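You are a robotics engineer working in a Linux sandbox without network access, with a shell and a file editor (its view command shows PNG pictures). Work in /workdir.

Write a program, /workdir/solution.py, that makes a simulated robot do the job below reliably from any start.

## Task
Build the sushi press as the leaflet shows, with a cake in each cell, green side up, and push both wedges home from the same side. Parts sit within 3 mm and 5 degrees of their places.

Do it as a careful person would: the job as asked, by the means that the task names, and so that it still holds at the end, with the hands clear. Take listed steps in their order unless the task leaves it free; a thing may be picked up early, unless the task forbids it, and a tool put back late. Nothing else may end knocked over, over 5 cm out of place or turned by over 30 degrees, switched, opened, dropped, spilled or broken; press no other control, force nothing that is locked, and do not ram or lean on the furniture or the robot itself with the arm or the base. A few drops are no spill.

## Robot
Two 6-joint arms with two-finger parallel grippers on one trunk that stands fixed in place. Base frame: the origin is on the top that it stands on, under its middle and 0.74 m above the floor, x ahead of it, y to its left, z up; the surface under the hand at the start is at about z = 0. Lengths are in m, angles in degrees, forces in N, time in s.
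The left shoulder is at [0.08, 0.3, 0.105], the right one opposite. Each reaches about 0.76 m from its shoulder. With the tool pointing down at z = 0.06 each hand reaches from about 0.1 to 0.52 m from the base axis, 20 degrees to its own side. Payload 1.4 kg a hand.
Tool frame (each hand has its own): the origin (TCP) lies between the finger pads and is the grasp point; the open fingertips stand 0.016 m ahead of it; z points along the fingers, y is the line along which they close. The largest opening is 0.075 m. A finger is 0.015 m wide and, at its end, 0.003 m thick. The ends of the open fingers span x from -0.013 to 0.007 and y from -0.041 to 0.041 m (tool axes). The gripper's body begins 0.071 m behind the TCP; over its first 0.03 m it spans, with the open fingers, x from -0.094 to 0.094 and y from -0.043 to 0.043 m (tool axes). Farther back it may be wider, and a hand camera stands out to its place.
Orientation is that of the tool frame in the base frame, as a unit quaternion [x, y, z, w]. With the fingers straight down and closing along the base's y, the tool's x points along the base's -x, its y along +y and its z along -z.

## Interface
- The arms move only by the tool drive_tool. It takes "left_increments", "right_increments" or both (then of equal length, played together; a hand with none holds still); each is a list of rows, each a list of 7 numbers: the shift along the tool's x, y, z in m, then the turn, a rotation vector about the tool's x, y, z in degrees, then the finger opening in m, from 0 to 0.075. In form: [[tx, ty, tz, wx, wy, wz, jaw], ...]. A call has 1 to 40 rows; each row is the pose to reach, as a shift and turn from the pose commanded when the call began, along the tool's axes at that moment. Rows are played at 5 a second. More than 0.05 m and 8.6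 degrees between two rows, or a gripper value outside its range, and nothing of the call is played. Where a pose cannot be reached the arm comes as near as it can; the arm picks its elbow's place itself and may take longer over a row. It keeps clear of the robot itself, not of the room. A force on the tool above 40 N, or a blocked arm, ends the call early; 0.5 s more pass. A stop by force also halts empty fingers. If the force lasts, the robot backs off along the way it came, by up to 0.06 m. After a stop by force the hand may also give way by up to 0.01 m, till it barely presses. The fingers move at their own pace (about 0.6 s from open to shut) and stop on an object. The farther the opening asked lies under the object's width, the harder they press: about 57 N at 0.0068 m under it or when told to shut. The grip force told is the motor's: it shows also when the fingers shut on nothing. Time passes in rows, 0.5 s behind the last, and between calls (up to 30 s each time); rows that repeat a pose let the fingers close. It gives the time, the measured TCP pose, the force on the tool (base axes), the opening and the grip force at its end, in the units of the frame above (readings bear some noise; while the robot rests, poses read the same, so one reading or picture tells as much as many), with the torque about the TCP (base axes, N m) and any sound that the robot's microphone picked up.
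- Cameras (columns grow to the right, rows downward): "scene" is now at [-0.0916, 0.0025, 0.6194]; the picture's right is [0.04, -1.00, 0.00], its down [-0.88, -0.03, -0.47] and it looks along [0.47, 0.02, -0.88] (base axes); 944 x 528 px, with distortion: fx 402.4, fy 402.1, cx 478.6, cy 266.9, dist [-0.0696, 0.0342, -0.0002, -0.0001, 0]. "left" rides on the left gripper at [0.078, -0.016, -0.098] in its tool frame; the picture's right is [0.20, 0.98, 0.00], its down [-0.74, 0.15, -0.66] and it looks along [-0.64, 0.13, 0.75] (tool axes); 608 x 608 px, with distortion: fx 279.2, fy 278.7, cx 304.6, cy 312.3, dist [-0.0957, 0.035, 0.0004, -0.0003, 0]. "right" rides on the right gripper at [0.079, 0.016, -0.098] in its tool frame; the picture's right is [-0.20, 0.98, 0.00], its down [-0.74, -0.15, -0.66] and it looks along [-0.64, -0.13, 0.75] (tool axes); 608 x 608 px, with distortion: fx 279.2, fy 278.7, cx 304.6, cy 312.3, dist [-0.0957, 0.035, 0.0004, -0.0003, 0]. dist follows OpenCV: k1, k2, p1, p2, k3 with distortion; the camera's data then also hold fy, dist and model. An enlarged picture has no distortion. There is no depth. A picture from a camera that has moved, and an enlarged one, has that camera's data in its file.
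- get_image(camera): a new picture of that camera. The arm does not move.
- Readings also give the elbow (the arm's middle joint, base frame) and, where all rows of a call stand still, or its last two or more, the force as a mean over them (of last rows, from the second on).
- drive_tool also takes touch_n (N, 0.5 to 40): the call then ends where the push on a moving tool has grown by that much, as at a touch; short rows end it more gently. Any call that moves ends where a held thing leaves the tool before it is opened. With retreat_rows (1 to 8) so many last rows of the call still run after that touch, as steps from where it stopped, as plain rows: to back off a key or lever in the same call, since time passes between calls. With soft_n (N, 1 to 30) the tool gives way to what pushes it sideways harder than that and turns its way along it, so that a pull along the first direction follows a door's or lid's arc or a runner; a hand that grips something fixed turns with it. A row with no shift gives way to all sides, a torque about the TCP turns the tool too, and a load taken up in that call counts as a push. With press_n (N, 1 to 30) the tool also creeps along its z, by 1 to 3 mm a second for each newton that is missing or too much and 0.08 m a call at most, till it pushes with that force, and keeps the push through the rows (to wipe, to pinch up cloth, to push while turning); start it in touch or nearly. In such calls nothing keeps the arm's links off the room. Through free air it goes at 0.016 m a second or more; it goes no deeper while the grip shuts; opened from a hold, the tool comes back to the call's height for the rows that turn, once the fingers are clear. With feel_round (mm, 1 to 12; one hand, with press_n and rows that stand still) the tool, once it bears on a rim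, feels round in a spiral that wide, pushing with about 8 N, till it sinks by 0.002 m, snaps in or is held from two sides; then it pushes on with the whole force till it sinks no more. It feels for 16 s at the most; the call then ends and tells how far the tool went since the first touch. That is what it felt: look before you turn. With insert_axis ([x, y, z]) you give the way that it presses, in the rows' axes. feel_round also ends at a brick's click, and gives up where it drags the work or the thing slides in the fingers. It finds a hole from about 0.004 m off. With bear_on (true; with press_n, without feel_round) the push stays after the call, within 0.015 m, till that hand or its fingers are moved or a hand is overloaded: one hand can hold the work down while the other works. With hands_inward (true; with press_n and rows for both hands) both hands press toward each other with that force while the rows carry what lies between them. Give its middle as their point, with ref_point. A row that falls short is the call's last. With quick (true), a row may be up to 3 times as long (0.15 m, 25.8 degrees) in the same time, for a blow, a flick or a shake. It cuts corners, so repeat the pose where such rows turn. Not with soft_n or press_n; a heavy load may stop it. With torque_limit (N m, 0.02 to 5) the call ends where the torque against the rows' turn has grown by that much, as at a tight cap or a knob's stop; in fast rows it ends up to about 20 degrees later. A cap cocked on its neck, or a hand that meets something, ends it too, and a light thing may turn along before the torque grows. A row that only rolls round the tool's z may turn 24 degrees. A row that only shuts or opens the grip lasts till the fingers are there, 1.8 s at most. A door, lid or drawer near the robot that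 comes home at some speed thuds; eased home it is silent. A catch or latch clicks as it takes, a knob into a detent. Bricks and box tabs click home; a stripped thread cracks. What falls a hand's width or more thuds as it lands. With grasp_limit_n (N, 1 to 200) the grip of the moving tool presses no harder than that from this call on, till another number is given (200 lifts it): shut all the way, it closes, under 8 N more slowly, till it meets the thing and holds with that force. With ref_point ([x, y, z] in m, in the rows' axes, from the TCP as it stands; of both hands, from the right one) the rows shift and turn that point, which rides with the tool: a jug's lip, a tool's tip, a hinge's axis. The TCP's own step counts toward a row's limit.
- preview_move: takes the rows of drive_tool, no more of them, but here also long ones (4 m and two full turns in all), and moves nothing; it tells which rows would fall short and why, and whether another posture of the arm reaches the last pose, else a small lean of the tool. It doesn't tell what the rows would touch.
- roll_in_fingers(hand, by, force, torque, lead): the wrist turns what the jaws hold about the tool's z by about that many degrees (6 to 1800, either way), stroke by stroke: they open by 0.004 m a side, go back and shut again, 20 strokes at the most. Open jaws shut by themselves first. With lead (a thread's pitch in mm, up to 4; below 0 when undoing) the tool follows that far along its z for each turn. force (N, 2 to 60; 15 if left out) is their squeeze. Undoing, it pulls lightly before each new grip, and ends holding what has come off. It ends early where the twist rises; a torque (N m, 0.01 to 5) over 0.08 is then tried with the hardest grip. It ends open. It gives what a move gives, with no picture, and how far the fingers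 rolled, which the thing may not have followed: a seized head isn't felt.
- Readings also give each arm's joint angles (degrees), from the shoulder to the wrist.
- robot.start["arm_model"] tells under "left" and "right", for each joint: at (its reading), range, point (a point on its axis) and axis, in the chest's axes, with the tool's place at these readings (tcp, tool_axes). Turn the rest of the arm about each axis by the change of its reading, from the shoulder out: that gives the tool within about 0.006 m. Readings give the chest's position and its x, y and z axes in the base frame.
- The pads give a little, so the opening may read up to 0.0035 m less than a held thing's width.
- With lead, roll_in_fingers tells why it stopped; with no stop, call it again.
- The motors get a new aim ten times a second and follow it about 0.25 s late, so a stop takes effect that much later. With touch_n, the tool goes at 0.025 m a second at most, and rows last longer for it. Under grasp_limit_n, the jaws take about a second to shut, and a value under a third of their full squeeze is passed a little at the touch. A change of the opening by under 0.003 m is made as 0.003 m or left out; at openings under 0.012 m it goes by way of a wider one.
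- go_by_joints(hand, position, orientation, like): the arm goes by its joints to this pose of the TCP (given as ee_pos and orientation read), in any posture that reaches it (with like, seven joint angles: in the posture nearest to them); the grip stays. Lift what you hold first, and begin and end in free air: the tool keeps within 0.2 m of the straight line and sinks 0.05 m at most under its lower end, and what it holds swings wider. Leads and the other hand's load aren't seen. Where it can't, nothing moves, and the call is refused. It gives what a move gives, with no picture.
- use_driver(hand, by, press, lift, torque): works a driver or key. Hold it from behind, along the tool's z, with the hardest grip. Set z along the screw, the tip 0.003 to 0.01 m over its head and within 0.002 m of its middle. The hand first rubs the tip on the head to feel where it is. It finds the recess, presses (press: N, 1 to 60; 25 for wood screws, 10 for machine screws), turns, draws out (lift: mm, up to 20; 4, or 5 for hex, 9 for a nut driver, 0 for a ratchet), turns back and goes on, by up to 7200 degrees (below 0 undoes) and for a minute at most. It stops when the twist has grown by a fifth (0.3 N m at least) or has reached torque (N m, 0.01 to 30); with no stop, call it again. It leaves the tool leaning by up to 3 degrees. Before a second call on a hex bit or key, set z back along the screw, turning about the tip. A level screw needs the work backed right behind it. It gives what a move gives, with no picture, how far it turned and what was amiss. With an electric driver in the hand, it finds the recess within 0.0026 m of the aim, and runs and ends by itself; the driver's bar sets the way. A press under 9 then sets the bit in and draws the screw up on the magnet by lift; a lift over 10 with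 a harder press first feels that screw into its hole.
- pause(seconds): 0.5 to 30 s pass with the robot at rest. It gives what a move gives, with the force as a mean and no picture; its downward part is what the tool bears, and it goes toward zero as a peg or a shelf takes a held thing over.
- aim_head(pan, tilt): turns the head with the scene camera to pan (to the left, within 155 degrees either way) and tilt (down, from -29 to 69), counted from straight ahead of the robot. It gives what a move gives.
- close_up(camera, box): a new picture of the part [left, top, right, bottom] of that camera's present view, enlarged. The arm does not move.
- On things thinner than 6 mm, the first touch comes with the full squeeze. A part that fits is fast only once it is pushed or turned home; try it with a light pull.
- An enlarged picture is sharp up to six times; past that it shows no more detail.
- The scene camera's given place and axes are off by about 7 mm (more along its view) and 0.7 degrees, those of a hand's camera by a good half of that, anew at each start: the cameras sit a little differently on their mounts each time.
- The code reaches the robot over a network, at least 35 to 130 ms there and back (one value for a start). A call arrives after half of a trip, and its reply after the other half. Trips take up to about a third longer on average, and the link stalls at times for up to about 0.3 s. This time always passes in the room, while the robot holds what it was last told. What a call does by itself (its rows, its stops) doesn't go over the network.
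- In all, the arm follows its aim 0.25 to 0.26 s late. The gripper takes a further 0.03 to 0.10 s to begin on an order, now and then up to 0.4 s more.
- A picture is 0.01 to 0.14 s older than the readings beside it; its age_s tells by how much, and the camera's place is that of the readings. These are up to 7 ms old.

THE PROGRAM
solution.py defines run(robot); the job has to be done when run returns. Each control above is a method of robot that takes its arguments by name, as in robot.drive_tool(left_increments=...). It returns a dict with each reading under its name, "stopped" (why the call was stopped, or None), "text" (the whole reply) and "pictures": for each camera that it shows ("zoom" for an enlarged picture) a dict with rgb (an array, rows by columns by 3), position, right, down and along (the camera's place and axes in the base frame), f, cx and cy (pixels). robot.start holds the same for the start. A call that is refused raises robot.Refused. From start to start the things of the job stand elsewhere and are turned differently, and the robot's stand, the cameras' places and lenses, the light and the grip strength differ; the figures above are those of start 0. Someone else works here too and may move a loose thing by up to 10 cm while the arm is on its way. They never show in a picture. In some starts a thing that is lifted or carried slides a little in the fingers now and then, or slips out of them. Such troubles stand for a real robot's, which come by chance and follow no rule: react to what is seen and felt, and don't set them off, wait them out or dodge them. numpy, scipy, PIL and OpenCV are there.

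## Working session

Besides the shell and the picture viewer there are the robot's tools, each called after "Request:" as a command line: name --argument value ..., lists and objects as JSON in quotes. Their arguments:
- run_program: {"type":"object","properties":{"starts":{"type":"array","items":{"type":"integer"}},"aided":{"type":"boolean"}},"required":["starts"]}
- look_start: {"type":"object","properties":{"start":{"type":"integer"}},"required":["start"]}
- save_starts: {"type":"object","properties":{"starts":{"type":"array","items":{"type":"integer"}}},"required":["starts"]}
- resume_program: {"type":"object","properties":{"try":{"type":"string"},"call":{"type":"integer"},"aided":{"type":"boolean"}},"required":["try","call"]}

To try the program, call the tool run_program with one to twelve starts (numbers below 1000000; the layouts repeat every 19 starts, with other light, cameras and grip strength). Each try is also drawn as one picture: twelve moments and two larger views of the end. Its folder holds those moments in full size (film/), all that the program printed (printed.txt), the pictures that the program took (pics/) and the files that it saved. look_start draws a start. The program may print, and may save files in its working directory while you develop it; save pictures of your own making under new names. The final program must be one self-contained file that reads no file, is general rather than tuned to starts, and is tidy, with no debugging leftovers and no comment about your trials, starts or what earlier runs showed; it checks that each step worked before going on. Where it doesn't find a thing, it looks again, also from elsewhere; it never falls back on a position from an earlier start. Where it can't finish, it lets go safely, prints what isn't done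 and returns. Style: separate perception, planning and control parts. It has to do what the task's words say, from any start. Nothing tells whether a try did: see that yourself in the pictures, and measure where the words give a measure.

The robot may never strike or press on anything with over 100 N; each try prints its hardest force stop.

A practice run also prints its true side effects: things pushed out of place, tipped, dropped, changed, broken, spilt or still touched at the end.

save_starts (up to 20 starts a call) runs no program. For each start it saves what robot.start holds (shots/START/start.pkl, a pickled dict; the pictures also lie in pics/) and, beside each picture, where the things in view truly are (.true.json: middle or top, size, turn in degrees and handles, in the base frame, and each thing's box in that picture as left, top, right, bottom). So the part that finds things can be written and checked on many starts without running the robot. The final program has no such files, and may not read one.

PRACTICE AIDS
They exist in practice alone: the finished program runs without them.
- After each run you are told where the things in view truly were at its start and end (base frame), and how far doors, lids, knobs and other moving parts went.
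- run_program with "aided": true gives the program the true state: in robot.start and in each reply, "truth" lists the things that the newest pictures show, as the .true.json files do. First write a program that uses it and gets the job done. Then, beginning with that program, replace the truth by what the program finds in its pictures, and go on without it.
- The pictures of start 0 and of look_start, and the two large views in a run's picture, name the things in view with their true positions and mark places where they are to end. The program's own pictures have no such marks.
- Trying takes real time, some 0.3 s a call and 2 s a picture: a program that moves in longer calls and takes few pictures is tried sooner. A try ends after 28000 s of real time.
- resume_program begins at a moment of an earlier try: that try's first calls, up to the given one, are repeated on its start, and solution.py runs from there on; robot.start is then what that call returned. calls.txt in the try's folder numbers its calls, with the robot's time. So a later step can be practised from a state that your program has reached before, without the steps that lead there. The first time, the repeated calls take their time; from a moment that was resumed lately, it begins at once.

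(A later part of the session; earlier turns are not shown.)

```bash
cd /workdir; cat src/70_job.py
```

```text
# ======================================================================================
# Control: the job
# ======================================================================================
FOLDED = np.array([0, 0, 0, 70, 0, 0]) * DEG
GROPING = (0, 0, 2.5, -2.5, 5, -5)
MOVES_PER_SLOT, PUSHES = 30, 4


class Job:
    """Builds the press slot by slot, and looks after each step whether it worked."""

    def __init__(self, robot):
        self.rig, self.world = Rig(robot), World()
        self.arms = {side: Arm(self.rig, side) for side in SIDES}
        self.calibrations = {side: arm.calibration for side, arm in self.arms.items()}
        self.eyes, self.troubled = Eyes(self.rig, self.arms, self.world), False

    @contextlib.contextmanager
    def step(self, name):
        """A step that may go wrong, for whatever reason; the table is then looked over before the next one."""
        try:
            yield
        except Exception as trouble:
            print(f'{name}: {trouble}.')
            self.troubled = True

    # ---------------------------------------------------------------- getting about
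    def mover(self, arm):
        others = [node for other in self.arms.values() if other is not arm for node in other.nodes()]
        return arm.mover(Space(self.world.obstacles(without=arm.held) + others))

    def travel(self, arm, q):
        margins = (10 * MM, 5 * MM) if arm.calibrated else (24 * MM, 14 * MM)
        path = self.mover(arm).path(arm.q, q, margins)
        if path is None:
            raise Trouble(f'no free way for the {arm.side} arm')
        arm.follow(path)

    def park(self, arm):
        if travel(arm.q, PARKED[arm.side]) > 30 * MM:
            self.travel(arm, PARKED[arm.side])

    def use(self, side):
        """Gets the other arm out of the way and this one ready."""
        arm = self.arms[side]
        for other in self.arms.values():
            if other is not arm:
                self.park(other)
        if not arm.calibrated:
            self.calibrate(arm)
        return arm

    def calibrate(self, arm):
        """Looks at the press from postures that tell most about where the arm truly is."""
        base, good = self.world.base, 0
        arm.set_jaw(WIDEST)
        postures = self.mover(arm).viewpoints(base.T[:3, 3] + 0.04 * Z, (0.2, 0.32), [], 60)
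        for _ in range(min(10, len(postures))):
            gains = [np.linalg.slogdet(arm.calibration.expected_camera(q)[1])[1] - 2 * travel(arm.q, q)
                     for q in postures]
            self.travel(arm, postures.pop(int(np.argmax(gains))))
            if self.eyes.check_press():
                arm.calibration.doubt(1.0 * bool(good))
                raise Trouble('the press has been moved')
            view = self.eyes.hand_view(arm, base.corners() if good > 1 else None, 10 * MM)
            good += self.eyes.fit_press(arm, [view])
            if good == 5:
                arm.calibrated = True
                return
        arm.calibration.doubt(1.0 * bool(good))
        raise Trouble(f'the {arm.side} camera does not make out the press')

    # ---------------------------------------------------------------- finding things
    def prepare(self):
        """Takes the arms out of the scene camera's way and finds the things on the table."""
        for arm in self.arms.values():
            arm.follow([arm.q, FOLDED, PARKED[arm.side]])
        pan = self.rig.readings['head pan, tilt'][0]
        for change in (0, 15, -15, 35, -35):
            self.eyes.aim_head(pan + change)
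            wide = self.eyes.find_base()
            if wide:
                with self.step('Looking for the parts'):
                    self.sweep(self.eyes.survey(wide))
                return
        raise Trouble('the base of the press is not to be seen')

    def sweep(self, wide, needed=None):
        """Searches with the hands' cameras where the scene camera could not see; for a needed kind, everywhere."""
        xs, ys = (np.arange(*span, 0.02) for span in self.world.zone())
        spots = np.array(list(itertools.product(xs, ys, [0.02])))
        weights = np.where(wide.inside(wide.project(spots), 10) & wide.unhidden(spots, self.world.bodies), 1.0, 8.0)
        weights[(spots[:, 0] < 0.04) | ~in_sight(spots.mean(0) + 100 * Z, spots, self.world.obstacles()[1:], 0.0)] = 0.0
        if self.world.lost_at is not None:
            weights *= 1 + 30 * (np.linalg.norm((spots - self.world.lost_at)[:, :2], axis=1) < 0.06)
        for _ in range(14):
            urgent = needed and self.lacks(needed)
            if not self.world.missing(RESTS) or self.holder() or not (urgent or (weights > 1).sum() > 12):
                return
            promise = ndimage.gaussian_filter(weights.reshape(len(xs), len(ys)), 3).ravel()
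            target = spots[(promise * (weights > 0)).argmax()]
            weights[np.linalg.norm(spots - target, axis=1) < 0.05] = 0.0
            arm = self.use('left' if target[1] > 0 else 'right')
            if self.turn_camera_to(arm, target):
                view = self.eyes.search_missing(arm)
                near = np.linalg.norm(spots - arm.camera.T[:3, 3], axis=1) < 0.42
                weights[near & view.inside(view.project(spots), 50) & view.unhidden(spots, self.world.bodies)] = 0.0

    def lacks(self, kind):
        """Whether no part of that kind is known to lie about, or one of them has been lost."""
        lost = self.world.lost_at is not None and self.world.missing([kind])
        return bool(lost) or not any(body.kind == kind for body in self.world.loose())

    def turn_camera_to(self, arm, target, without=None):
        """Takes the hand to a new place from which its camera sees a point; False if there is none."""
        self.back_off(arm)
        arm.set_jaw(WIDEST)
        postures = self.mover(arm).viewpoints(target, (0.17, 0.3), self.world.obstacles(without)[1:], 12)
        postures = [q for q in postures if travel(arm.q, q) > 60 * MM]
        if postures:
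            self.travel(arm, min(postures, key=lambda q: travel(arm.q, q)))
        return bool(postures)

    # ---------------------------------------------------------------- taking a part
    def pick(self, slot):
        choice = choose_part(self.world, self.calibrations, slot)
        if choice is None:
            for body in self.world.loose():
                if body.kind == slot.kind:
                    self.look_again(body)
            raise Trouble(f'no {slot.kind} can be taken')
        router, visit = choice
        arm, body = self.use(visit.side), router.body
        self.hover(arm, visit.T, visit)
        if not self.eyes.fit_loose(arm, body):
            self.eyes.find_again(arm, body)
            return
        if body.kind != slot.kind:
            return
        if body.kind != 'long wall' and slot is self.world.next_slot() and slot.has_taken(self.world.base, body):
            self.world.seat(slot, body)
            slot.visit = visit
            return
        planned, visit = visit, router.take(arm.side, visit.grip, body.T)
        if visit is None or np.greater(distance(visit.T, planned.T), (9 * MM, 12 * DEG)).any():
            return
        self.grasp(arm, body, visit)

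    def look_again(self, body):
        """Looks for a part from close by; forgets it if it isn't there."""
        arm = self.use('left' if body.middle()[1] > 0 else 'right')
        self.turn_camera_to(arm, body.middle(), body)
        self.eyes.find_again(arm, body)

    def back_off(self, arm):
        way = self.mover(arm).way_out(arm.q, 20 * MM)
        if way:
            arm.follow(way)

    def close_on(self, arm, body, visit):
        """Brings the open fingers round a part and shuts them. The grip counts as failed till it has proved good."""
        grip = visit.grip
        arm.jaw = visit.jaw
        body.failed_grips += (grip.T,)
        arm.slide(moved(visit.T, visit.away))
        arm.feel_to(moved(visit.T, 4 * MM * unit(visit.away)), LIGHT_TOUCH)
        if arm.feel_to(visit.T, LIGHT_TOUCH) > 3 * MM:
            arm.slide(moved(visit.T, visit.away))
            raise Trouble(f'the fingers met something on their way to the {body.kind}')
        if body.kind == 'cake':
            arm.shut_softly(grip.width)
        else:
            arm.set_jaw(0.0, grasp_limit_n=SQUEEZE)
        if not least_width(body.kind, grip.width) < arm.width() < grip.width + 3 * MM:
            if body.kind in CROSS_WALLS and grip.width < 12 * MM and 4 * MM < arm.width() < 11 * MM:
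                body.thickness += np.sign(arm.width() - grip.width)
                self.world.sort_cross_walls()
            arm.set_jaw(max(visit.jaw, min(arm.width() + 6 * MM, WIDEST)))
            arm.slide(moved(visit.T, visit.away))
            raise Trouble(f'the fingers did not close on the {body.kind} as they should')

    def grasp(self, arm, body, visit):
        self.close_on(arm, body, visit)
        arm.take_hold(body, visit.grip)
        height = body.middle()[2]
        arm.slide(moved(arm.tool(), FIRST_LIFT * Z))
        seen = self.eyes.fit_held(arm, self.eyes.hand_view(arm, body.corners(), 10 * MM), first=True)
        if body.middle()[2] < height + FIRST_LIFT / 2:
            self.release(arm, visit)
            raise Trouble(f'the {body.kind} did not come up with the fingers')
        body.failed_grips = body.failed_grips[:-1]
        if seen and body.kind != 'cake' and visit.grip.flush:
            self.eyes.learn_from_grip(arm, visit.grip)

    # ---------------------------------------------------------------- putting it down
    def put(self, arm, slot):
        self.check_walls()
        router = Router(self.world, self.calibrations, arm.held, slot)
        visit = router.next_visit(arm.side, arm.grip())
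        if visit is None:
            raise Trouble(f'no place for the {arm.held.kind} as it is held')
        if visit.taker:
            self.hand_over(arm, visit)
        elif visit.drop is None:
            self.set_down(arm, visit)
        else:
            self.insert(arm, slot, router, visit)

    def check_walls(self):
        """Checks the press and its long walls, which fall over easily; True if the press has been moved."""
        has_moved = self.eyes.check_press()
        if self.eyes.toppled_walls():
            raise Trouble('a long wall does not show in its groove')
        return has_moved

    def carry_to(self, arm, part):
        """Carries the held part to a pose; False if a look before the last stretch shows that it has slid."""
        planned = part @ arm.grip().T
        way = self.mover(arm).way_out(arm.calibration.joints(planned), 10 * MM)
        if way and len(way) > 1:
            self.travel(arm, way[-1])
            self.look_at_held(arm)
            if np.greater(distance(part @ arm.grip().T, planned), (5 * MM, 4 * DEG)).any():
                return False
        self.travel(arm, arm.calibration.joints(part @ arm.grip().T))
        return True

    def look_at_held(self, arm, *points):
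        """Fits the held part anew and gives the hand's view, which also shows the points."""
        view = self.eyes.hand_view(arm, np.vstack([arm.held.corners(), *points]), 15 * MM)
        self.eyes.fit_held(arm, view)
        return view

    def release(self, arm, visit):
        arm.part_with()
        self.withdraw(arm, visit)

    def withdraw(self, arm, visit):
        arm.set_jaw(visit.jaw)
        if arm.slide(moved(arm.tool(), visit.away)):
            raise Trouble('the opened hand is caught')

    def set_down(self, arm, visit):
        body = arm.held
        if not self.carry_to(arm, moved(visit.part, 15 * MM * Z)):
            return
        arm.feel_to(moved(visit.part, -3 * MM * Z) @ arm.grip().T, LIGHT_TOUCH)
        self.release(arm, visit)
        body.T = self.world.ground().resting_prior(body, 1, 1).mean
        body.rested += (body.T,)

    def hand_over(self, giver, visit):
        body, take, taker = giver.held, visit.taker, self.arms[visit.taker.side]
        if not taker.calibrated:
            self.use(taker.side)
        self.use(giver.side)
        if not self.carry_to(giver, visit.part):
            return
        self.look_at_held(giver)
        if np.greater(distance(giver.grip().T, visit.grip.T), (3 * MM, 4 * DEG)).any():
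            return
        self.hover(taker, body.T @ take.grip.T, take)
        self.eyes.fit_offered(taker, giver)
        self.close_on(taker, body, Visit(take.side, take.grip, body.T, take.jaw, take.away, take.cost))
        taker.take_hold(giver.part_with(), take.grip)
        body.failed_grips = body.failed_grips[:-1]
        self.withdraw(giver, visit)
        self.park(giver)
        self.eyes.fit_held(taker, self.eyes.hand_view(taker, body.corners(), 10 * MM), first=True)

    def insert(self, arm, slot, router, visit):
        body, base, slot.visit = arm.held, self.world.base, visit
        home = inverse(base.T) @ moved(visit.part, -visit.drop * router.way)

        def part_at(out):
            return base.T @ moved(home, out * slot.way)
        if not self.carry_to(arm, part_at(slot.clear)):
            return
        self.align(arm, part_at(slot.clear), part_at(0))
        visit = router.seat(arm.side, arm.grip(), part_at(0))
        if visit is None or visit.cost > slot.visit.cost + 2.5:
            return
        mouth = slot.entry + 5 * MM
        if slot.clear > mouth + 10 * MM:
            arm.feel_to(part_at(mouth) @ arm.grip().T, LIGHT_TOUCH)
            self.align(arm, part_at(mouth), part_at(0))
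        for attempt, aside in enumerate(GROPING[:1] if body.kind == 'cake' else GROPING):
            aside = aside * (0.6 if body.kind == 'wedge' else 1) * MM * unit(np.cross(arm.tool()[:3, 1], router.way))
            if attempt:
                arm.slide(part_at(mouth) @ arm.grip().T)
                if self.check_walls():
                    break
                self.align(arm, moved(part_at(mouth), aside), part_at(0))
            if self.enter(arm, slot, part_at, visit.drop, aside):
                self.release(arm, visit)
                self.world.seat(slot, body)
                slot.visit = visit
                self.confirm(arm, slot)
                return
            print(f'The {slot.name} stuck short of its place.')
        arm.slide(moved(arm.tool(), (part_at(slot.clear) - body.T)[:3, 3]))

    def enter(self, arm, slot, part_at, drop, aside):
        """Moves the held part from the mouth of its slot to where it is let go; False if it missed.

        A part that jams well inside is let go there: drawn back, it could lift its neighbours.
        """
        if slot.kind == 'wedge':
            return self.thread(arm, moved(part_at(slot.entry - 8 * MM), aside), part_at(drop))
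        begun = moved(part_at(slot.entry - 4.5 * MM), aside)
        if slot.kind == 'cake':
            return self.ease_down(arm, begun) and self.ease_down(arm, part_at(drop))
        if slot.kind in CROSS_WALLS and not self.ease_down(arm, begun):
            return False
        return self.lower(arm, moved(part_at(drop), aside), not drop) or arm.held.T[2, 3] < begun[2, 3] - 2.5 * MM

    def lower(self, arm, part, to_rest):
        """Lowers the held part to a pose, and a little beyond if it is to come to rest there; False if it sticks."""
        beyond = 1.5 * MM * to_rest
        force = LIGHT_TOUCH if arm.held.kind in ('cake', 'lid') else FIRM_TOUCH
        arm.feel_to(moved(part, -beyond * Z) @ arm.grip().T, force)
        return arm.held.T[2, 3] - part[2, 3] < 2.5 * MM

    def thread(self, arm, begun, home):
        """Puts a wedge's tip into its post and slides it on along the bar; False if the tip missed.

        The light press yields to a miss unfelt, so this is told from a picture. Beyond the post the tip is raised,
        or it could catch in the bar's hole.
        """
        arm.feel_to(begun @ arm.grip().T, LIGHT_TOUCH)
        view = self.look_at_held(arm, apply(home, arm.held.shape.corners))
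        reckoned = arm.held.T[2, 3]
        if not self.eyes.fit_pushed_press(arm, view) or (inverse(arm.held.T) @ begun)[1, 3] > 4.5 * MM:
            return False
        on_bar = home[2, 3] - 0.3 * MM - np.clip(arm.held.T[2, 3] - reckoned, -1 * MM, 2 * MM)
        raised = turn(X, 3 * DEG)
        return all(arm.feel_to(moved(part, (on_bar - part[2, 3]) * Z) @ arm.grip().T, LIGHT_TOUCH) < 7 * MM
                   for part in (begun @ raised, home @ shift(y=-8 * MM) @ raised, home))

    def ease_down(self, arm, part):
        """Lowers the held part a short way; False if it met something. It then turns in the grip, mostly unfelt."""
        reached, before = self.lower(arm, part, False), arm.held.corners()
        self.look_at_held(arm)
        displaced = np.linalg.norm(arm.held.corners() - before, axis=1).max()
        return reached and displaced < (3.5 if arm.held.kind == 'cake' else 2.5) * MM

    def align(self, arm, part, home):
        """Brings the held part to a pose by the press, as the hand's camera sees them both."""
        corners = arm.held.shape.corners
        for _ in range(4):
            view = self.look_at_held(arm, apply(home, corners))
            if not self.eyes.fit_press(arm, [view]) and not self.eyes.fit_press(arm, [self.eyes.hand_view(arm)]):
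                arm.calibration.doubt(0.15)
                raise Trouble('the press does not show where it should')
            if arm.held.kind == 'bar':
                self.eyes.fit_bar_ends(arm.held)
                arm.held_at = arm.held.local
            error = np.linalg.norm(arm.held.corners() - apply(part, corners), axis=1).max()
            if error > 0.6 * MM and 1.5 * MM < arm.feel_to(part @ arm.grip().T, FIRM_TOUCH) < 4 * MM:
                arm.feel_to(part @ arm.grip().T, FIRM_TOUCH)
            if error < 2.5 * MM:
                return

    def inspect(self, arm, slot, from_here):
        """Fits a part that was let go in its slot, if need be also from elsewhere; False if it doesn't show."""
        body, seen = slot.body, False
        for attempt in range(not from_here, 3):
            if attempt and not self.turn_camera_to(arm, slot.top(self.world.base), body):
                break
            self.world.seat(slot, body)
            seen = self.eyes.fit_seated(arm, slot, slot.visit.drop or 0.0)
            if seen and (attempt or slot.has_taken(self.world.base, body)):
                break
        return seen

    def confirm(self, arm, slot, from_here=True):
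        """Looks whether the part has gone into its place; if not, it counts as loose again."""
        body, seen = slot.body, self.inspect(arm, slot, from_here)
        if seen and slot.has_taken(self.world.base, body):
            if body.kind != 'wedge':
                self.world.seat(slot, body)
            return True
        print(f'The {slot.name} does not sit in its place.')
        self.world.unseat(slot)
        if not seen:
            self.world.forget(body)
        return False

    # ---------------------------------------------------------------- the wedges
    def drive_home(self, slot):
        """Looks at a wedge in its post and pushes it to its depth; True if it was there already."""
        base, further, visit = self.world.base, 0.0, wedge_squeeze(self.world, self.calibrations, slot)
        arm = self.use(visit.side)
        self.hover(arm, visit.T, visit)
        for push in range(PUSHES):
            if not self.confirm(arm, slot):
                return False
            if slot.holds(base, slot.body):
                return push == 0
            depth = slot.offset(base, slot.body)[0][1]
            further -= np.clip(depth / 2, -1 * MM, 1 * MM) * bool(push)
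            if not -19 * MM < depth < PLAY['wedge'][0][1] * MM:
                self.reset_wedge(self.use(slot.visit.side), slot)
            visit = wedge_squeeze(self.world, self.calibrations, slot, further)
            arm = self.use(visit.side)
            self.squeeze_in(arm, slot, visit)
        self.confirm(arm, slot)
        return False

    def squeeze_in(self, arm, slot, visit):
        behind = np.clip(slot.offset(self.world.base, slot.body)[0][1] + 9 * MM, -11 * MM, 0) * visit.part[:3, 1]
        self.hover(arm, moved(visit.T, behind), visit)
        self.eyes.fit_press(arm, [self.eyes.hand_view(arm, slot.body.corners(), 60 * MM)], without=slot.body)
        if arm.feel_to(moved(visit.T, behind), LIGHT_TOUCH) < 4 * MM:
            arm.slide(visit.T)
            for jaw in visit.grip.width + np.array([12, 8, 4, 0]) * MM:
                arm.set_jaw(jaw, grasp_limit_n=GENTLE_SQUEEZE)
            arm.set_jaw(visit.jaw)
        arm.slide(moved(arm.tool(), visit.away))
        self.eyes.check_press()

    def reset_wedge(self, arm, slot):
        """Takes a wedge that is too deep or too far out by the head again, and leaves it just short of its place."""
        base, body, visit = self.world.base, slot.body, slot.visit
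        grip, depth = shift(y=-3 * MM) @ visit.grip.T, slot.offset(base, body)[0][1]
        self.hover(arm, body.T @ grip, visit)
        arm.feel_to(body.T @ grip, LIGHT_TOUCH)
        arm.set_jaw(0.0, grasp_limit_n=GENTLE_SQUEEZE)
        if abs(arm.width() - visit.grip.width) < 2 * MM:
            for along in (depth, -slot.drops[0]):
                body.T = slot.poses(base)[0] @ shift(y=along)
                arm.feel_to(body.T @ grip, LIGHT_TOUCH)
        arm.set_jaw(visit.jaw)
        arm.slide(moved(arm.tool(), visit.away))

    def hover(self, arm, T, visit):
        """Brings the hand, opened as for the visit, to where it would set out for a pose."""
        if abs(arm.jaw - visit.jaw) > 1 * MM:
            self.back_off(arm)
            arm.set_jaw(visit.jaw)
        if distance(arm.tool(), moved(T, visit.away))[0] > 20 * MM or distance(arm.tool(), T)[1] > 10 * DEG:
            self.travel(arm, arm.calibration.joints(moved(T, visit.away)))
        else:
            arm.slide(moved(T, visit.away))

    # ---------------------------------------------------------------- the whole
    def holder(self):
        return next((arm for arm in self.arms.values() if arm.held), None)

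    def recover(self):
        """Finds out anew where things are after something went wrong."""
        for arm in self.arms.values():
            if arm.has_lost_hold():
                body = arm.part_with()
                self.back_off(arm)
                arm.set_jaw(WIDEST)
                self.eyes.find_again(arm, body)
        for arm in self.arms.values():
            self.park(arm)
        wide, slot = self.eyes.survey(), self.world.next_slot()
        if self.holder() or self.reclaim(slot):
            return
        self.sweep(wide, slot.kind)
        if self.lacks(slot.kind):
            slot.moves += MOVES_PER_SLOT // 8
            raise Trouble(f'a {slot.kind} is not to be found')

    def reclaim(self, slot):
        """Looks whether a part that was lost or doubted at its slot lies in it after all."""
        world = self.world
        there = [body for body in world.loose()
                 if body.kind == slot.kind and slot.is_near(world.base, body.middle(), 15 * MM)]
        lost = world.missing([slot.kind]) and world.lost_at is not None
        fallen = lost and slot.is_near(world.base, world.lost_at, 0.1)
        if not slot.visit or not (there or fallen):
            return False
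        arm = self.use(slot.visit.side)
        if not there:
            there = [Body(slot.kind, slot.poses(world.base)[0])]
            world.bodies += there
        world.seat(slot, there[0])
        return self.confirm(arm, slot, from_here=False)

    def advance(self, slot):
        """Makes one move toward filling a slot. What lies on the press out of its turn is taken off first."""
        world, arm = self.world, self.holder()
        if arm and arm.held.kind == slot.kind:
            self.put(arm, slot)
        elif arm:
            self.unload(arm)
        else:
            strays = [body for body in world.loose() if body.kind != slot.kind and world.on_press(body)]
            self.pick(world.next_slot(max(strays, key=lambda body: body.middle()[2]).kind) if strays else slot)

    def fill(self):
        """Works on the first empty slot till none is left; False if one of them takes too many moves."""
        world = self.world
        while slot := world.next_slot():
            slot.moves += 1
            if slot.moves > MOVES_PER_SLOT:
                return False
            with self.step(f'The {slot.name}'):
                if self.troubled or (not self.holder() and self.lacks(slot.kind)):
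                    self.recover()
                self.troubled = False
                if world.next_slot() is slot:
                    self.advance(slot)
            if slot.body:
                world.lost_at = None
        return True

    def build(self):
        """Fills the slots in their order. Work on one wedge can loosen the other, so they are seen to in turn."""
        self.prepare()
        wedges = [slot for slot in self.world.slots if slot.kind == 'wedge']
        for round_ in range(1, 2 * PUSHES):
            if not self.fill():
                return
            with self.step('Pushing a wedge home'):
                if self.drive_home(wedges[round_ % 2]) and round_ > 1 and not self.world.unfinished():
                    return

    def unload(self, arm):
        """Lays the held part on the table or, if no place is found there, on whatever is under it."""
        slot = next(slot for slot in self.world.slots if slot.kind == arm.held.kind)
        router = Router(self.world, self.calibrations, arm.held, slot)
        visit = router.relay(arm.side, arm.grip())[1] or router.lay_aside(arm.side, arm.grip())
        if visit:
            self.set_down(arm, visit)
        else:
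            arm.feel_to(moved(arm.tool(), -arm.held.corners()[:, 2].min() * Z), LIGHT_TOUCH)
            arm.part_with()
            arm.set_jaw(min(arm.width() + 10 * MM, WIDEST))

    def leave(self):
        """Empties both hands and takes them clear."""
        for arm in sorted(self.arms.values(), key=lambda arm: arm.held is None):
            for _ in range(6):
                with self.step(f'Clearing the {arm.side} hand'):
                    if arm.has_lost_hold():
                        arm.part_with()
                    if not arm.held:
                        self.park(arm)
                        break
                    self.unload(arm)


def run(robot):
    job = Job(robot)
    with job.step('Giving up'):
        job.build()
    job.leave()
    undone = [slot.name for slot in job.world.unfinished()]
    print('Not in place: ' + ', '.join(undone) + '.' if undone else 'The press is built.')
```

```bash
cd /workdir; sed -n 600,690p runs/060_start101/dev.txt | cut -c1-190; ls runs/060_start101/ov | sed -n 1,400p | tr '\n' ' ' | cut -c1-1500
```

```text
447_001_seated.jpg 450_002_seated.jpg 454_003_loose.jpg 471_004_held.jpg 476_005_held.jpg 486_006_loose.jpg 497_007_held.jpg 501_008_held.jpg 512_009_loose.jpg 525_010_held.jpg 529_011_held.jpg 543_012_loose.jpg 556_013_survey.jpg 556_014_survey.jpg 556_015_survey.jpg 556_016_survey.jpg 556_017_survey.jpg 561_018_loose.jpg 575_019_survey.jpg 575_020_survey.jpg 575_021_survey.jpg 575_022_survey.jpg 575_023_survey.jpg 579_024_loose.jpg 591_025_survey.jpg 591_026_survey.jpg 591_027_survey.jpg 591_028_survey.jpg 591_029_survey.jpg 598_030_loose.jpg 611_031_survey.jpg 611_032_survey.jpg 611_033_survey.jpg 611_034_survey.jpg 611_035_survey.jpg 616_036_loose.jpg 629_037_survey.jpg 629_038_survey.jpg 629_039_survey.jpg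 629_040_survey.jpg 629_041_survey.jpg 634_042_loose.jpg 646_043_survey.jpg 646_044_survey.jpg 646_045_survey.jpg 646_046_survey.jpg 646_047_survey.jpg 650_048_loose.jpg 662_049_survey.jpg 662_050_survey.jpg 662_051_survey.jpg 662_052_survey.jpg 662_053_survey.jpg 667_054_loose.jpg 680_055_survey.jpg 680_056_survey.jpg 680_057_survey.jpg 680_058_survey.jpg 680_059_survey.jpg 685_060_loose.jpg 699_061_survey.jpg 699_062_survey.jpg 699_063_survey.jpg 699_064_survey.jpg 699_065_survey.jpg 704_066_loose.jpg 718_067_survey.jpg 718_068_survey.jpg 718_069_survey.jpg 718_070_survey.jpg 718_071_survey.jpg 724_072_loose.jpg 737_073_survey.jpg 737_074_survey.jpg 737_075_survey.jpg 737_076_survey.jpg 737_077_survey.jpg 742_078_loose.jpg 756_079_survey.jpg 756_080_survey.jpg 756_081
```

```bash
cd /workdir; cat src/52_grips.py src/54_routes.py
```

```text
# ======================================================================================
# Planning: ways to hold each kind of part
# ======================================================================================
WIDEST = 75 * MM
PAD = pose((1.5 * MM, 0, 8 * MM))
OFF_PAD = inverse(PAD)
PAD_SPACING = 2.0
PAD_POINTS = MM * np.array([(x, 0, z) for z in np.arange(-9, 16, PAD_SPACING)
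                            for x in np.arange(6, -18 + 0.875 * max(z, 0), -PAD_SPACING)])


def cross_wall_pinches(thickness):
    return [(1, thickness, 0, [(x, 0, 30) for x in (0, -8, 8, -16, 16, -46, 46)] + [(x, 0, 7) for x in (0, -14, 14)]),
            (2, 38, 0.5, [(x, 0, 19) for x in (0, -17, 17, -44, 44)]),
            (0, 54.8, 2, [(0, 0, 6)])]


# Pairs of opposite faces: their axis, their distance, a price for using them, and points midway between them (mm).
TAPERED = [(2, 11.5, 1.5, [(0, 12, 5.75)]), (2, 10.7, 1.5, [(0, 20, 5.35)])]
PINCHES = {'long wall': [(1, 10, 0, [(x, 0, z) for x in (0, -56, 56) for z in (36, 8)]),
                         (2, 44, 1, [(x, 0, 22) for x in (0, -56, 56)]),
                         (0, 48.8, 1, [(x, 0, 38) for x in (0, -56, 56)]),
                         (0, 11.4, 1, [(x, 0, 38) for x in (-97.3, 97.3)])],
           'end wall': cross_wall_pinches(10),
           'divider': cross_wall_pinches(6),
           'cake': [(1, 50, 0, [(x, 0, z) for x in (0, -13, 13) for z in (23, 8)]),
                    (0, 45, 0, [(0, y, z) for y in (0, -15, 15) for z in (23, 8)]),
                    (2, 29.8, 1, [(0, 0, 14.9), (0, -15, 14.9), (0, 15, 14.9), (-18, 0, 14.9), (18, 0, 14.9)])],
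           'lid': [(1, 15.8, 0, [(x, 0, 35) for x in (0, -25, 25, -50, 50)]),
                   (1, 29.6, 0.5, [(x, 0, 25) for x in (0, -40, 40, -72, 72)]),
                   (1, 54.4, 1, [(x, 0, 9) for x in (0, -56, 56)]),
                   (2, 38, 1, [(x, 0, 19) for x in (0, -50, 50)]),
                   (0, 48.8, 1, [(0, y, 8) for y in (-20, 20)])],
           'bar': [(1, 30, 0, [(x, 0, 8) for x in (0, -20, 20, -40, 40, -65, 65, -90, 90)]),
                   (2, 14, 1, [(x, y, 7) for x in (0, -50, 50) for y in (-8, 8)])],
           'wedge': [(0, 13.8, 0, [(0, y, z) for y in (-19, -24) for z in (11, 15)]),
                     (2, 19.9, 0, [(0, -19, 9.95)]),
                     (0, 8, 1, [(0, 4, 7), (0, 18, 6)]),
                     (1, 60, 1, [(0, 0, 5)])] + TAPERED}


class Grip:
    """The tool's pose in a part's frame, and the part's width between the pads."""

    def __init__(self, kind, T, width):
        self.kind, self.T, self.width, self.gaps = kind, T, width, {}

    def own_gap(self, jaw, mount):
        """The gap between the opened hand and the part itself."""
        if jaw not in self.gaps:
            self.gaps[jaw] = PART_SPACES[self.kind].gap(hand_clouds(self.T, jaw, mount))
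        return self.gaps[jaw]


class Pinch(Grip):
    """A planned grip on a pair of faces, with a price for how poorly it holds.

    A cake, which bears only a light squeeze, asks for more of the pads and for a grip nearer its middle.
    The hand may come askew (lean and twist, about its x and z); the part then turns as the pads close, into `square`.
    """

    def __init__(self, kind, faces, square, askew=(0.0, 0.0)):
        axis, width, price = faces[:3]
        T = square @ PAD @ turn(X, askew[0]) @ turn(Z, askew[1]) @ OFF_PAD if any(askew) else square
        super().__init__(kind, T, width * MM)
        self.faces, self.square, self.askew = faces, square, np.array(askew)
        self.flush = not any(askew) and faces not in TAPERED
        self.attitude = tuple(np.round(square[:3, 1:3].ravel(), 2))
        shape, points = SHAPES[kind], apply(self.T, PAD_POINTS)
        closing = self.T[:3, 1] / self.T[axis, 1]
        points = points + np.outer(square[axis, 3] - points[:, axis], closing)
        inset = (width / 2 - 1.2) * MM * closing
        held = points[(shape.material_at(points + inset) >= 0) & (shape.material_at(points - inset) >= 0)]
        area, self.cost = len(held) * PAD_SPACING ** 2, math.inf
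        if area >= 24 and np.abs(askew).max() < 38 * DEG:
            lever = np.linalg.norm(held.mean(0) - shape.face_points.mean(0))
            good_area, good_lever = (300, 11 * MM) if kind == 'cake' else (110, 45 * MM)
            self.cost = (price + max(good_area / area, 0.5) + (lever / good_lever) ** 2
                         + (askew[0] / (20 * DEG)) ** 2 + (askew[1] * shape.radius / (15 * MM)) ** 2)

    def varied(self, rng, scale):
        x, z, spin, lean, twist = rng.normal(size=5) * scale * (5 * MM, 2 * MM, 7 * DEG, 10 * DEG, 12 * DEG)
        return Pinch(self.kind, self.faces, self.square @ PAD @ shift(x, 0, z) @ turn(Y, spin) @ OFF_PAD,
                     self.askew + (lean, twist))


@functools.cache
def grips_of(kind):
    """The square grips of a kind of part in which the pads cover enough of it, and their poses as one array."""
    grips = []
    for faces in PINCHES[kind]:
        y, u, v = np.roll(np.eye(3), -faces[0], 0)
        for anchor, angle, depth in itertools.product(faces[3], np.arange(0, 360, 15) * DEG, (-8, -5, -2, 1, 4)):
            z = math.cos(angle) * u + math.sin(angle) * v
            grips += [Pinch(kind, faces, frame((np.array(anchor) + depth * z) * MM, z, closing) @ OFF_PAD)
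                      for closing in (y, -y)]
    grips = [grip for grip in grips if grip.cost < math.inf]
    return grips, np.array([grip.T for grip in grips])


PART_SPACES = {kind: Space([Node(np.eye(4), SHAPES[kind])]) for kind in PINCHES}
PART_CLOUDS = {kind: Cloud(skin(SHAPES[kind].solids, 6 * MM)) for kind in PINCHES}


# ======================================================================================
# Planning: the route of a part into its slot
# ======================================================================================
PARKED = {side: np.array([115 * s, 5, 5, 75, 0, 0]) * DEG for side, s in zip(SIDES, (1, -1))}
TIGHTEST, LOWEST, STEEPEST, FIRST_LIFT, RELAY_PRICE = 0.8 * MM, 1.3 * MM, 62 * DEG, 15 * MM, 4.0
TAKING_CLEARANCES = (1.3, 2.5, 4, 6, 9, 13)
CAMERA_CORNERS = MM * np.array([(x, y, z) for x, z in ((103, -81), (122, -104)) for y in (-40, 40)])
HAND_CORNERS = np.vstack([FINGERS[1].corners, FINGERS[-1].corners, PALM.corners, CAMERA_CORNERS])


def arm_nodes(calibration, q, jaw):
    links = calibration.links(q)
    return [Node(links[k], shape) for k, shape in LINKS.items()] + hand_nodes(links[-1], jaw, calibration.mount())


def tightness(gap):
    return 3 * max(0.0, 1 - gap / (6 * MM)) ** 2 if gap >= TIGHTEST else math.inf


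def hand_bottom(T):
    return (T[..., 2, :3] @ HAND_CORNERS.T).min(-1) + T[..., 2, 3]


def strain(calibration, poses, *shifts):
    """A price for tool poses, and the same shifted, by their lean and how near they bring the joints to their ends."""
    lean = np.arccos(np.clip(-poses[:, 2, 2], -1, 1))
    price, upright = np.full(len(poses), np.inf), lean < STEEPEST
    margin = np.min([joint_margin(calibration.rough_joints(pose(offset) @ poses[upright]))
                     for offset in (np.zeros(3),) + shifts], axis=0)
    price[upright] = np.where(margin > 2.5 * DEG, np.maximum(10 * DEG - margin, 0) / (4 * DEG), np.inf)
    return price + (lean / (50 * DEG)) ** 2


def finite_order(prices):
    order = np.argsort(prices, kind='stable')
    return order[np.isfinite(prices[order])]


def cheapest(*routes):
    return min(routes, key=lambda route: route[0])


class Visit:
    """A stop of a hand at a part: the part's pose, the jaws' opening, and the shift that takes the open hand clear.

    In a slot it has a `drop`; where the other hand takes the part over, that hand's visit is the `taker`.
    """

    def __init__(self, side, grip, part, jaw, away, cost):
        self.side, self.grip, self.part, self.jaw, self.away, self.cost = side, grip, part, jaw, away, cost
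        self.T, self.drop, self.taker = part @ grip.T, None, None


class Router:
    """Chooses the arm and the grip that bring one part into a slot, if need be by way of a rest on the table."""

    def __init__(self, world, calibrations, body, slot):
        self.world, self.calibrations, self.body, self.slot = world, calibrations, body, slot
        self.grips, self.grip_poses = grips_of(body.kind)
        self.grip_costs = np.array([grip.cost for grip in self.grips])
        for T in body.failed_grips:
            self.grip_costs += 3 * np.exp(-np.linalg.norm((self.grip_poses - T) @ PAD[:, 3], axis=1) / (12 * MM))
        obstacles = world.obstacles(without=body)
        self.spaces = {side: Space(obstacles + arm_nodes(calibrations[other], PARKED[other], WIDEST))
                       for side, other in OTHER_SIDE.items()}
        self.way = world.base.T[:3, :3] @ slot.way
        places, out = slot.poses(world.base, slot.drops[0]), (slot.clear - slot.drops[0]) * self.way
        self.seat_strains = {side: np.min([strain(calibrations[side], T @ self.grip_poses, out) for T in places], 0)
                             for side in SIDES}
        self.seats, self.onwards = {}, {}

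    def visit(self, side, grip, part, clearances, taking=False):
        """The best way for the open hand to and from a part, or None. A hand that takes it must keep clear of it."""
        calibration, T, options = self.calibrations[side], part @ grip.T, []
        q = calibration.rough_joints(T)
        for clearance in clearances:
            jaw = min(grip.width + 2 * clearance * MM, WIDEST)
            own = grip.own_gap(jaw, calibration.mount())
            if own < (TIGHTEST if taking else -1 * MM):
                continue
            mover = Mover(calibration, self.spaces[side], jaw)
            gap = mover.gap(q)
            if gap < TIGHTEST:
                break
            price = (1.0 if taking else 0.4) * tightness(max(own, TIGHTEST)) + max(TIGHTEST - own, 0) / MM
            options.append((price + tightness(gap) - 0.01 * clearance, price, gap, mover))
            if own > 8 * MM:
                break
        if not options:
            return None
        _, price, gap, mover = min(options, key=lambda option: option[0])
        height = max(apply(part, self.body.shape.corners)[:, 2].max() - hand_bottom(T) + 12 * MM, 25 * MM)
        best = None
        for away in (height * Z, min(height / -T[2, 2], 70 * MM) * -T[:3, 2]):
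            least = min(gap, *(mover.gap(calibration.rough_joints(moved(T, share * away))) for share in (1, 0.6, 0.3)))
            if price + tightness(least) < (best.cost - 0.2 if best else math.inf):
                best = Visit(side, grip, part, mover.jaw, away, price + tightness(least))
            if least > gap - 0.5 * MM:
                break
        return best

    def take(self, side, grip, part):
        return self.visit(side, grip, part, TAKING_CLEARANCES, taking=True)

    def _poor_view(self, side, grip, part):
        """A price for seeing a cake in its cell from low down or past a post, which blurs how far off it is."""
        if self.body.kind != 'cake':
            return 0.0
        eye, shape = (part @ grip.T @ self.calibrations[side].mount())[:3, 3], SHAPES['cake']
        height = math.asin(unit(eye - apply(part, shape.centre))[2])
        hidden = 1 - in_sight(eye, apply(part, shape.face_points[:100]), [self.world.base], 0.0).mean()
        return min(max(38 * DEG - height, 0) / DEG, 12) + 5 * max(hidden - 0.2, 0)

    def seat(self, side, grip, like=None):
        """The best way to let the part go in its slot, priced with the arm's strain; None if there is none.

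        With `like`, only the way round that this pose has is thought of.
        """
        if (side, grip) not in self.seats:
            calibration, slot, best = self.calibrations[side], self.slot, None
            shut = Mover(calibration, self.spaces[side], grip.width)
            for drop in slot.drops:
                for part in slot.poses(self.world.base, drop):
                    if like is not None and distance(part, like)[1] > 45 * DEG:
                        continue
                    T, out = part @ grip.T, (slot.clear - drop) * self.way
                    price = strain(calibration, T[None], out)[0] + (drop - slot.drops[0]) / (5 * MM)
                    price += self._poor_view(side, grip, part) if price < math.inf else 0.0
                    visit = price < (best.cost if best else math.inf) and self.visit(side, grip, part, (1.8, 3, 5))
                    if visit:
                        coming = min(shut.gap(calibration.rough_joints(moved(T, share * out))) for share in (1, 0.5))
                        visit.cost, visit.drop = visit.cost + price + tightness(coming + 1 * MM), drop
                        best = visit if visit.cost < (best.cost if best else math.inf) else best
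            self.seats[side, grip] = best
        return self.seats[side, grip]

    def take_strains(self, side, part):
        poses = part @ self.grip_poses
        above = hand_bottom(poses) > apply(part, self.body.shape.corners)[:, 2].min()
        return np.where(above, strain(self.calibrations[side], poses, FIRST_LIFT * Z) + self.grip_costs, np.inf)

    def direct(self, part, patience=60):
        """The price and the first visit of the best route with no rest between."""
        rough = np.array([self.take_strains(side, part) for side in SIDES])
        total = rough + [self.seat_strains[side] for side in SIDES]
        best, chosen = math.inf, None
        for k, i in zip(*np.unravel_index(finite_order(total.ravel()), total.shape)):
            if total[k, i] > best - 0.5 or patience < 0:
                break
            patience -= 1 if chosen else 0.1
            take = self.take(SIDES[k], self.grips[i], part)
            seat = take and total[k, i] + take.cost < best and self.seat(SIDES[k], self.grips[i])
            if seat and rough[k, i] + take.cost + seat.cost < best:
                best, chosen = rough[k, i] + take.cost + seat.cost, take
        return best, chosen

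    def _room(self, points):
        """How far points are from everything on the table."""
        cell, corner = 5 * MM, self.world.zone()[:, 0]
        free = np.zeros(np.ceil(np.ptp(self.world.zone(), axis=1) / cell).astype(int), np.uint8)
        free[1:-1, 1:-1] = 1
        feet = [Node(pose(foot), LINKS[0]) for foot in ARM_FOOT.values()]
        for node in self.world.obstacles(without=self.body)[1:] + feet:
            for solid in node.shape.solids:
                outline = np.round((apply(node.T, solid.corners)[:, :2] - corner) / cell).astype(np.int32)
                cv2.fillConvexPoly(free, cv2.convexHull(np.ascontiguousarray(outline[:, ::-1])), 0)
        cells = np.clip(np.round((points[..., :2] - corner) / cell).astype(int), 0, np.array(free.shape) - 1)
        return cv2.distanceTransform(free, cv2.DIST_L2, 3)[cells[..., 0], cells[..., 1]] * cell

    def relays(self):
        """Poses in which the part could rest on the bare table, their prices, and guesses at the prices onward."""
        shape, (low, high) = self.body.shape, self.world.zone()[1]
        spots = [(x, y, 0) for x in np.arange(0.09, 0.5, 0.035) for y in np.arange(low + 0.12, high - 0.1, 0.05)]
        places = np.array([pose(spot) @ turn(Z, yaw) for spot in spots for yaw in np.arange(0, 360, 30) * DEG])
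        poses, prices, onwards = [], [], []
        for rest, turns in RESTS[self.body.kind]:
            T = lying(self.body.kind, rest)
            size = np.ptp(apply(T, shape.corners), axis=0)
            outline = apply(T, shape.face_points[:60]) @ np.swapaxes(places[:, :3, :3], 1, 2) + places[:, None, :3, 3]
            room = self._room(outline).min(1)
            here, room = places[room > 18 * MM] @ T, room[room > 18 * MM]
            onward = self._onward_guess(T, here)
            remote = np.linalg.norm(here[:, :2, 3] - (0.19, self.world.home[1] / 2), axis=1)
            stranded = 16 + 10 * turns + 15 * remote
            for flip in symmetries(self.body.kind):
                poses.append(here @ flip)
                prices.append(RELAY_PRICE + 0.25 * size[2] / size[:2].min()
                              + 2 * np.maximum(1 - room / (45 * MM), 0) + 3 * remote)
                onwards.append(np.minimum(onward, stranded))
        poses, prices = np.concatenate(poses), np.concatenate(prices)
        for T in self.body.rested:
            alike = np.abs((poses[:, :3, :3] * T[:3, :3]).sum(1)).min(1) > math.cos(40 * DEG)
            prices = prices + 8 * (alike & (np.linalg.norm(poses[:, :3, 3] - T[:3, 3], axis=1) < 0.08))
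        return poses, prices, np.concatenate(onwards)

    def _onward_guess(self, rest, parts):
        """For parts that all lie as `rest` does: the price of the direct route, were there room to take them."""
        held, guess = rest @ self.grip_poses, np.full(len(parts), np.inf)
        usable = (hand_bottom(held) > LOWEST) & (-held[:, 2, 2] > math.cos(STEEPEST))
        for side in SIDES:
            served = set()
            for i in finite_order(np.where(usable, self.grip_costs + self.seat_strains[side], np.inf))[:150]:
                grip = self.grips[i]
                if grip.attitude not in served and self.seat(side, grip):
                    served.add(grip.attitude)
                    price = grip.cost + self.seat(side, grip).cost
                    guess = np.minimum(guess, price + strain(self.calibrations[side], parts @ grip.T, 30 * MM * Z))
        return guess

    def relay_guesses(self, side, grip):
        poses, prices, onwards = self.relays
        usable = np.nonzero(poses[:, 2, :3] @ grip.T[:3, 2] < -math.cos(STEEPEST))[0]
        tools, guesses = poses[usable] @ grip.T, np.full(len(poses), np.inf)
        guesses[usable] = np.where(hand_bottom(tools) > LOWEST,
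                                   strain(self.calibrations[side], tools, 30 * MM * Z), np.inf)
        return guesses + prices + onwards

    def relay(self, side, grip, patience=8):
        """The price from here on and the visit that sets the held part down best."""
        poses, _, onwards = self.relays
        guesses, best, chosen = self.relay_guesses(side, grip), math.inf, None
        for j in finite_order(guesses):
            if guesses[j] > best - 1.5 or patience < 0:
                break
            patience -= 1 if chosen else 0.2
            put = self.visit(side, grip, poses[j], (1.8, 3, 5, 8))
            if put:
                if j not in self.onwards:
                    self.onwards[j] = min(self.direct(poses[j], 10)[0], onwards[j] + 5)
                price = guesses[j] - onwards[j] + put.cost + self.onwards[j]
                if price < best:
                    best, chosen = price, put
        return best, chosen

    def lay_aside(self, side, grip):
        """For a part too askew in the fingers to be set down level: a visit that lowers it to the table as it is."""
        poses, prices, _ = self.relays
        for spot in poses[finite_order(prices)[::40][:60], :3, 3]:
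            tool = frame(spot, -Z, unit(np.cross(-Z, ARM_FOOT[side] - spot)))
            part = tool @ inverse(grip.T)
            part = moved(part, -min(apply(part, self.body.shape.corners)[:, 2].min(), hand_bottom(tool) - 4 * MM) * Z)
            roomy = self.spaces[side].gap([(moved(part, 12 * MM * Z), PART_CLOUDS[self.body.kind])]) > 10 * MM
            visit = roomy and self.visit(side, grip, part, (3, 5, 8))
            if visit:
                return visit
        return None

    def relay_floors(self):
        """For each grip, the least that setting the part down and going on from there could cost."""
        poses, prices, onwards = self.relays
        floors = np.full(len(self.grips), np.inf)
        _, examples, attitudes = np.unique(poses[:, 2].round(4), return_index=True, return_inverse=True, axis=0)
        for attitude, example in enumerate(examples):
            tools = poses[example] @ self.grip_poses
            usable = (hand_bottom(tools) > LOWEST) & (-tools[:, 2, 2] > math.cos(STEEPEST))
            floors[usable] = np.minimum(floors[usable], (prices + onwards)[attitudes == attitude].min())
        return floors

    def by_relay(self):
        """The price and the first visit of the best route that has a rest between."""
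        options, best, chosen, floors = [], math.inf, None, self.relay_floors
        for side in SIDES:
            rough, served = self.take_strains(side, self.body.T), {}
            for i in finite_order(rough + floors)[:600]:
                grip = self.grips[i]
                known = served.get(grip.attitude, (math.inf,))[0]
                take = rough[i] + floors[i] < known - 0.5 and self.take(side, grip, self.body.T)
                if take and rough[i] + floors[i] + take.cost < known:
                    served[grip.attitude] = rough[i] + floors[i] + take.cost, rough[i] + take.cost, take
            options += [(price + self.relay_guesses(side, take.grip).min(initial=math.inf), price, take)
                        for _, price, take in served.values()]
        for guess, price, take in sorted(options, key=lambda option: option[0])[:5]:
            if guess < best - 1.5:
                total = price + self.relay(take.side, take.grip)[0]
                best, chosen = (total, take) if total < best else (best, chosen)
        return best, chosen

    def improvise(self):
        """For a part that no listed grip takes well: varies the grips, skewing them too, till one has room."""
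        rng, part, ranked = np.random.default_rng(0), self.body.T, []
        upright = [grip for grip in self.grips if (part @ grip.T)[2, 2] < -0.45]
        for scale, count in ((1.7, 1500), (1, 250), (0.7, 200), (0.5, 200), (0.3, 150), (0.2, 150)):
            parents = [(side, grip) for _, side, grip in ranked[:12]] or list(itertools.product(SIDES, upright))
            for i in rng.integers(len(parents), size=count):
                side, grip = parents[i][0], parents[i][1].varied(rng, scale)
                ranked.append((self._shortfall(side, grip), side, grip))
            ranked.sort(key=lambda entry: entry[0])
        takes = [(price, self.take(side, grip, part)) for price, side, grip in ranked[:30] if price < math.inf]
        return cheapest((math.inf, None), *((price + take.cost, take) for price, take in takes if take))[1]

    def _shortfall(self, side, grip):
        """The price of taking the part with a grip, which goes on rising where the hand would collide."""
        calibration, T = self.calibrations[side], self.body.T @ grip.T
        price = grip.cost + strain(calibration, T[None], 2 * FIRST_LIFT * Z)[0]
        for clearance in TAKING_CLEARANCES if price < math.inf else ():
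            jaw = min(grip.width + 2 * clearance * MM, WIDEST)
            if grip.own_gap(jaw, calibration.mount()) > 2 * MM:
                gap = Mover(calibration, self.spaces[side], jaw).gap(calibration.rough_joints(T))
                return price + 2 * tightness(max(gap, TIGHTEST)) + max(TIGHTEST - gap, 0) / (0.4 * MM)
        return math.inf

    def guess(self):
        """A quick guess at the price of the route."""
        prices = [(self.take_strains(side, self.body.T) + self.seat_strains[side]).min() for side in SIDES]
        return min(3 * RELAY_PRICE, *prices)

    def next_visit(self, side, grip):
        """Where the held part goes: into the slot or, if this grip is bad for that, to the table or the other hand."""
        seat = self.seat(side, grip)
        best = seat.cost if seat else math.inf, seat
        if best[0] > 2.5 * RELAY_PRICE:
            best = cheapest(best, self.relay(side, grip))
        return cheapest(best, handover(self, side, grip, best[0]))[1] or self.lay_aside(side, grip)


def choose_part(world, calibrations, slot):
    """The router of the best loose part for the slot, and the visit that takes it; None if none can be taken."""
    bodies = [body for body in world.loose() if body.kind == slot.kind]
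    bodies = [body for body in bodies if world.on_press(body)] or bodies
    slots = [slot] + [s for s in world.slots if s.kind == slot.kind and s is not slot and not s.body]
    routers = [[Router(world, calibrations, body, s) for s in slots] for body in bodies]
    guesses = [[router.guess() for router in row] for row in routers]
    order = sorted(itertools.permutations(range(len(bodies))),
                   key=lambda p: sum(guesses[i][k] for k, i in enumerate(p)))
    for router in dict.fromkeys(routers[p[0]][0] for p in order if p):
        best = router.direct(router.body.T)
        if best[0] > 2.5 * RELAY_PRICE:
            best = cheapest(best, router.by_relay())
        visit = cheapest(best, by_handover(router, best[0]))[1]
        if visit is None or visit.cost > 3.5:
            rival = router.improvise()
            visit = rival if rival and (visit is None or rival.cost < visit.cost - 1) else visit
        if visit:
            return router, visit
    return None


def wedge_squeeze(world, calibrations, slot, further=0.0):
    """The visit in which one finger bears on a post's back while the other pushes the wedge to its depth, or further.

    The opening then sets the depth, which the arm alone could not do as finely. The hand stands a little
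    short, so that the finger behind the post is sure to touch it.
    """
    base, visits = world.base.T, []
    home, away, space = base @ slot.local, 30 * MM * Z, Space(world.obstacles(without=slot.body))
    for lean, price in ((12, 0), (9, 1), (16, 1)):
        along, closing = apply(turn(X, lean * DEG), np.array([-Z, Y]))
        tip = np.array([slot.local[0, 3], POST_HALF[1] * MM, POST_SHOULDER * MM]) + 8 * MM * along
        jaw = (tip[1] - slot.local[1, 3] - SHAPES['wedge'].low[1] - further) / closing[1]
        pads = tip - (jaw / 2 + 1.3 * MM) * closing - 8 * MM * along
        for side, sign, sway in itertools.product(SIDES, (1, -1), (0, 15, -15, 30, -30)):
            T = base @ frame(pads, along, sign * closing)
            T = T @ shift(z=4 * MM) @ turn(Y, sway * DEG) @ shift(z=-4 * MM) @ OFF_PAD
            cost = price + abs(sway) / 10 + strain(calibrations[side], T[None], away)[0]
            if cost < math.inf:
                cost += tightness(Mover(calibrations[side], space, WIDEST).gap(calibrations[side].rough_joints(T)))
            visits.append(Visit(side, Grip('wedge', inverse(home) @ T, jaw), home, WIDEST, away, cost))
    return min(visits, key=lambda visit: visit.cost)
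```

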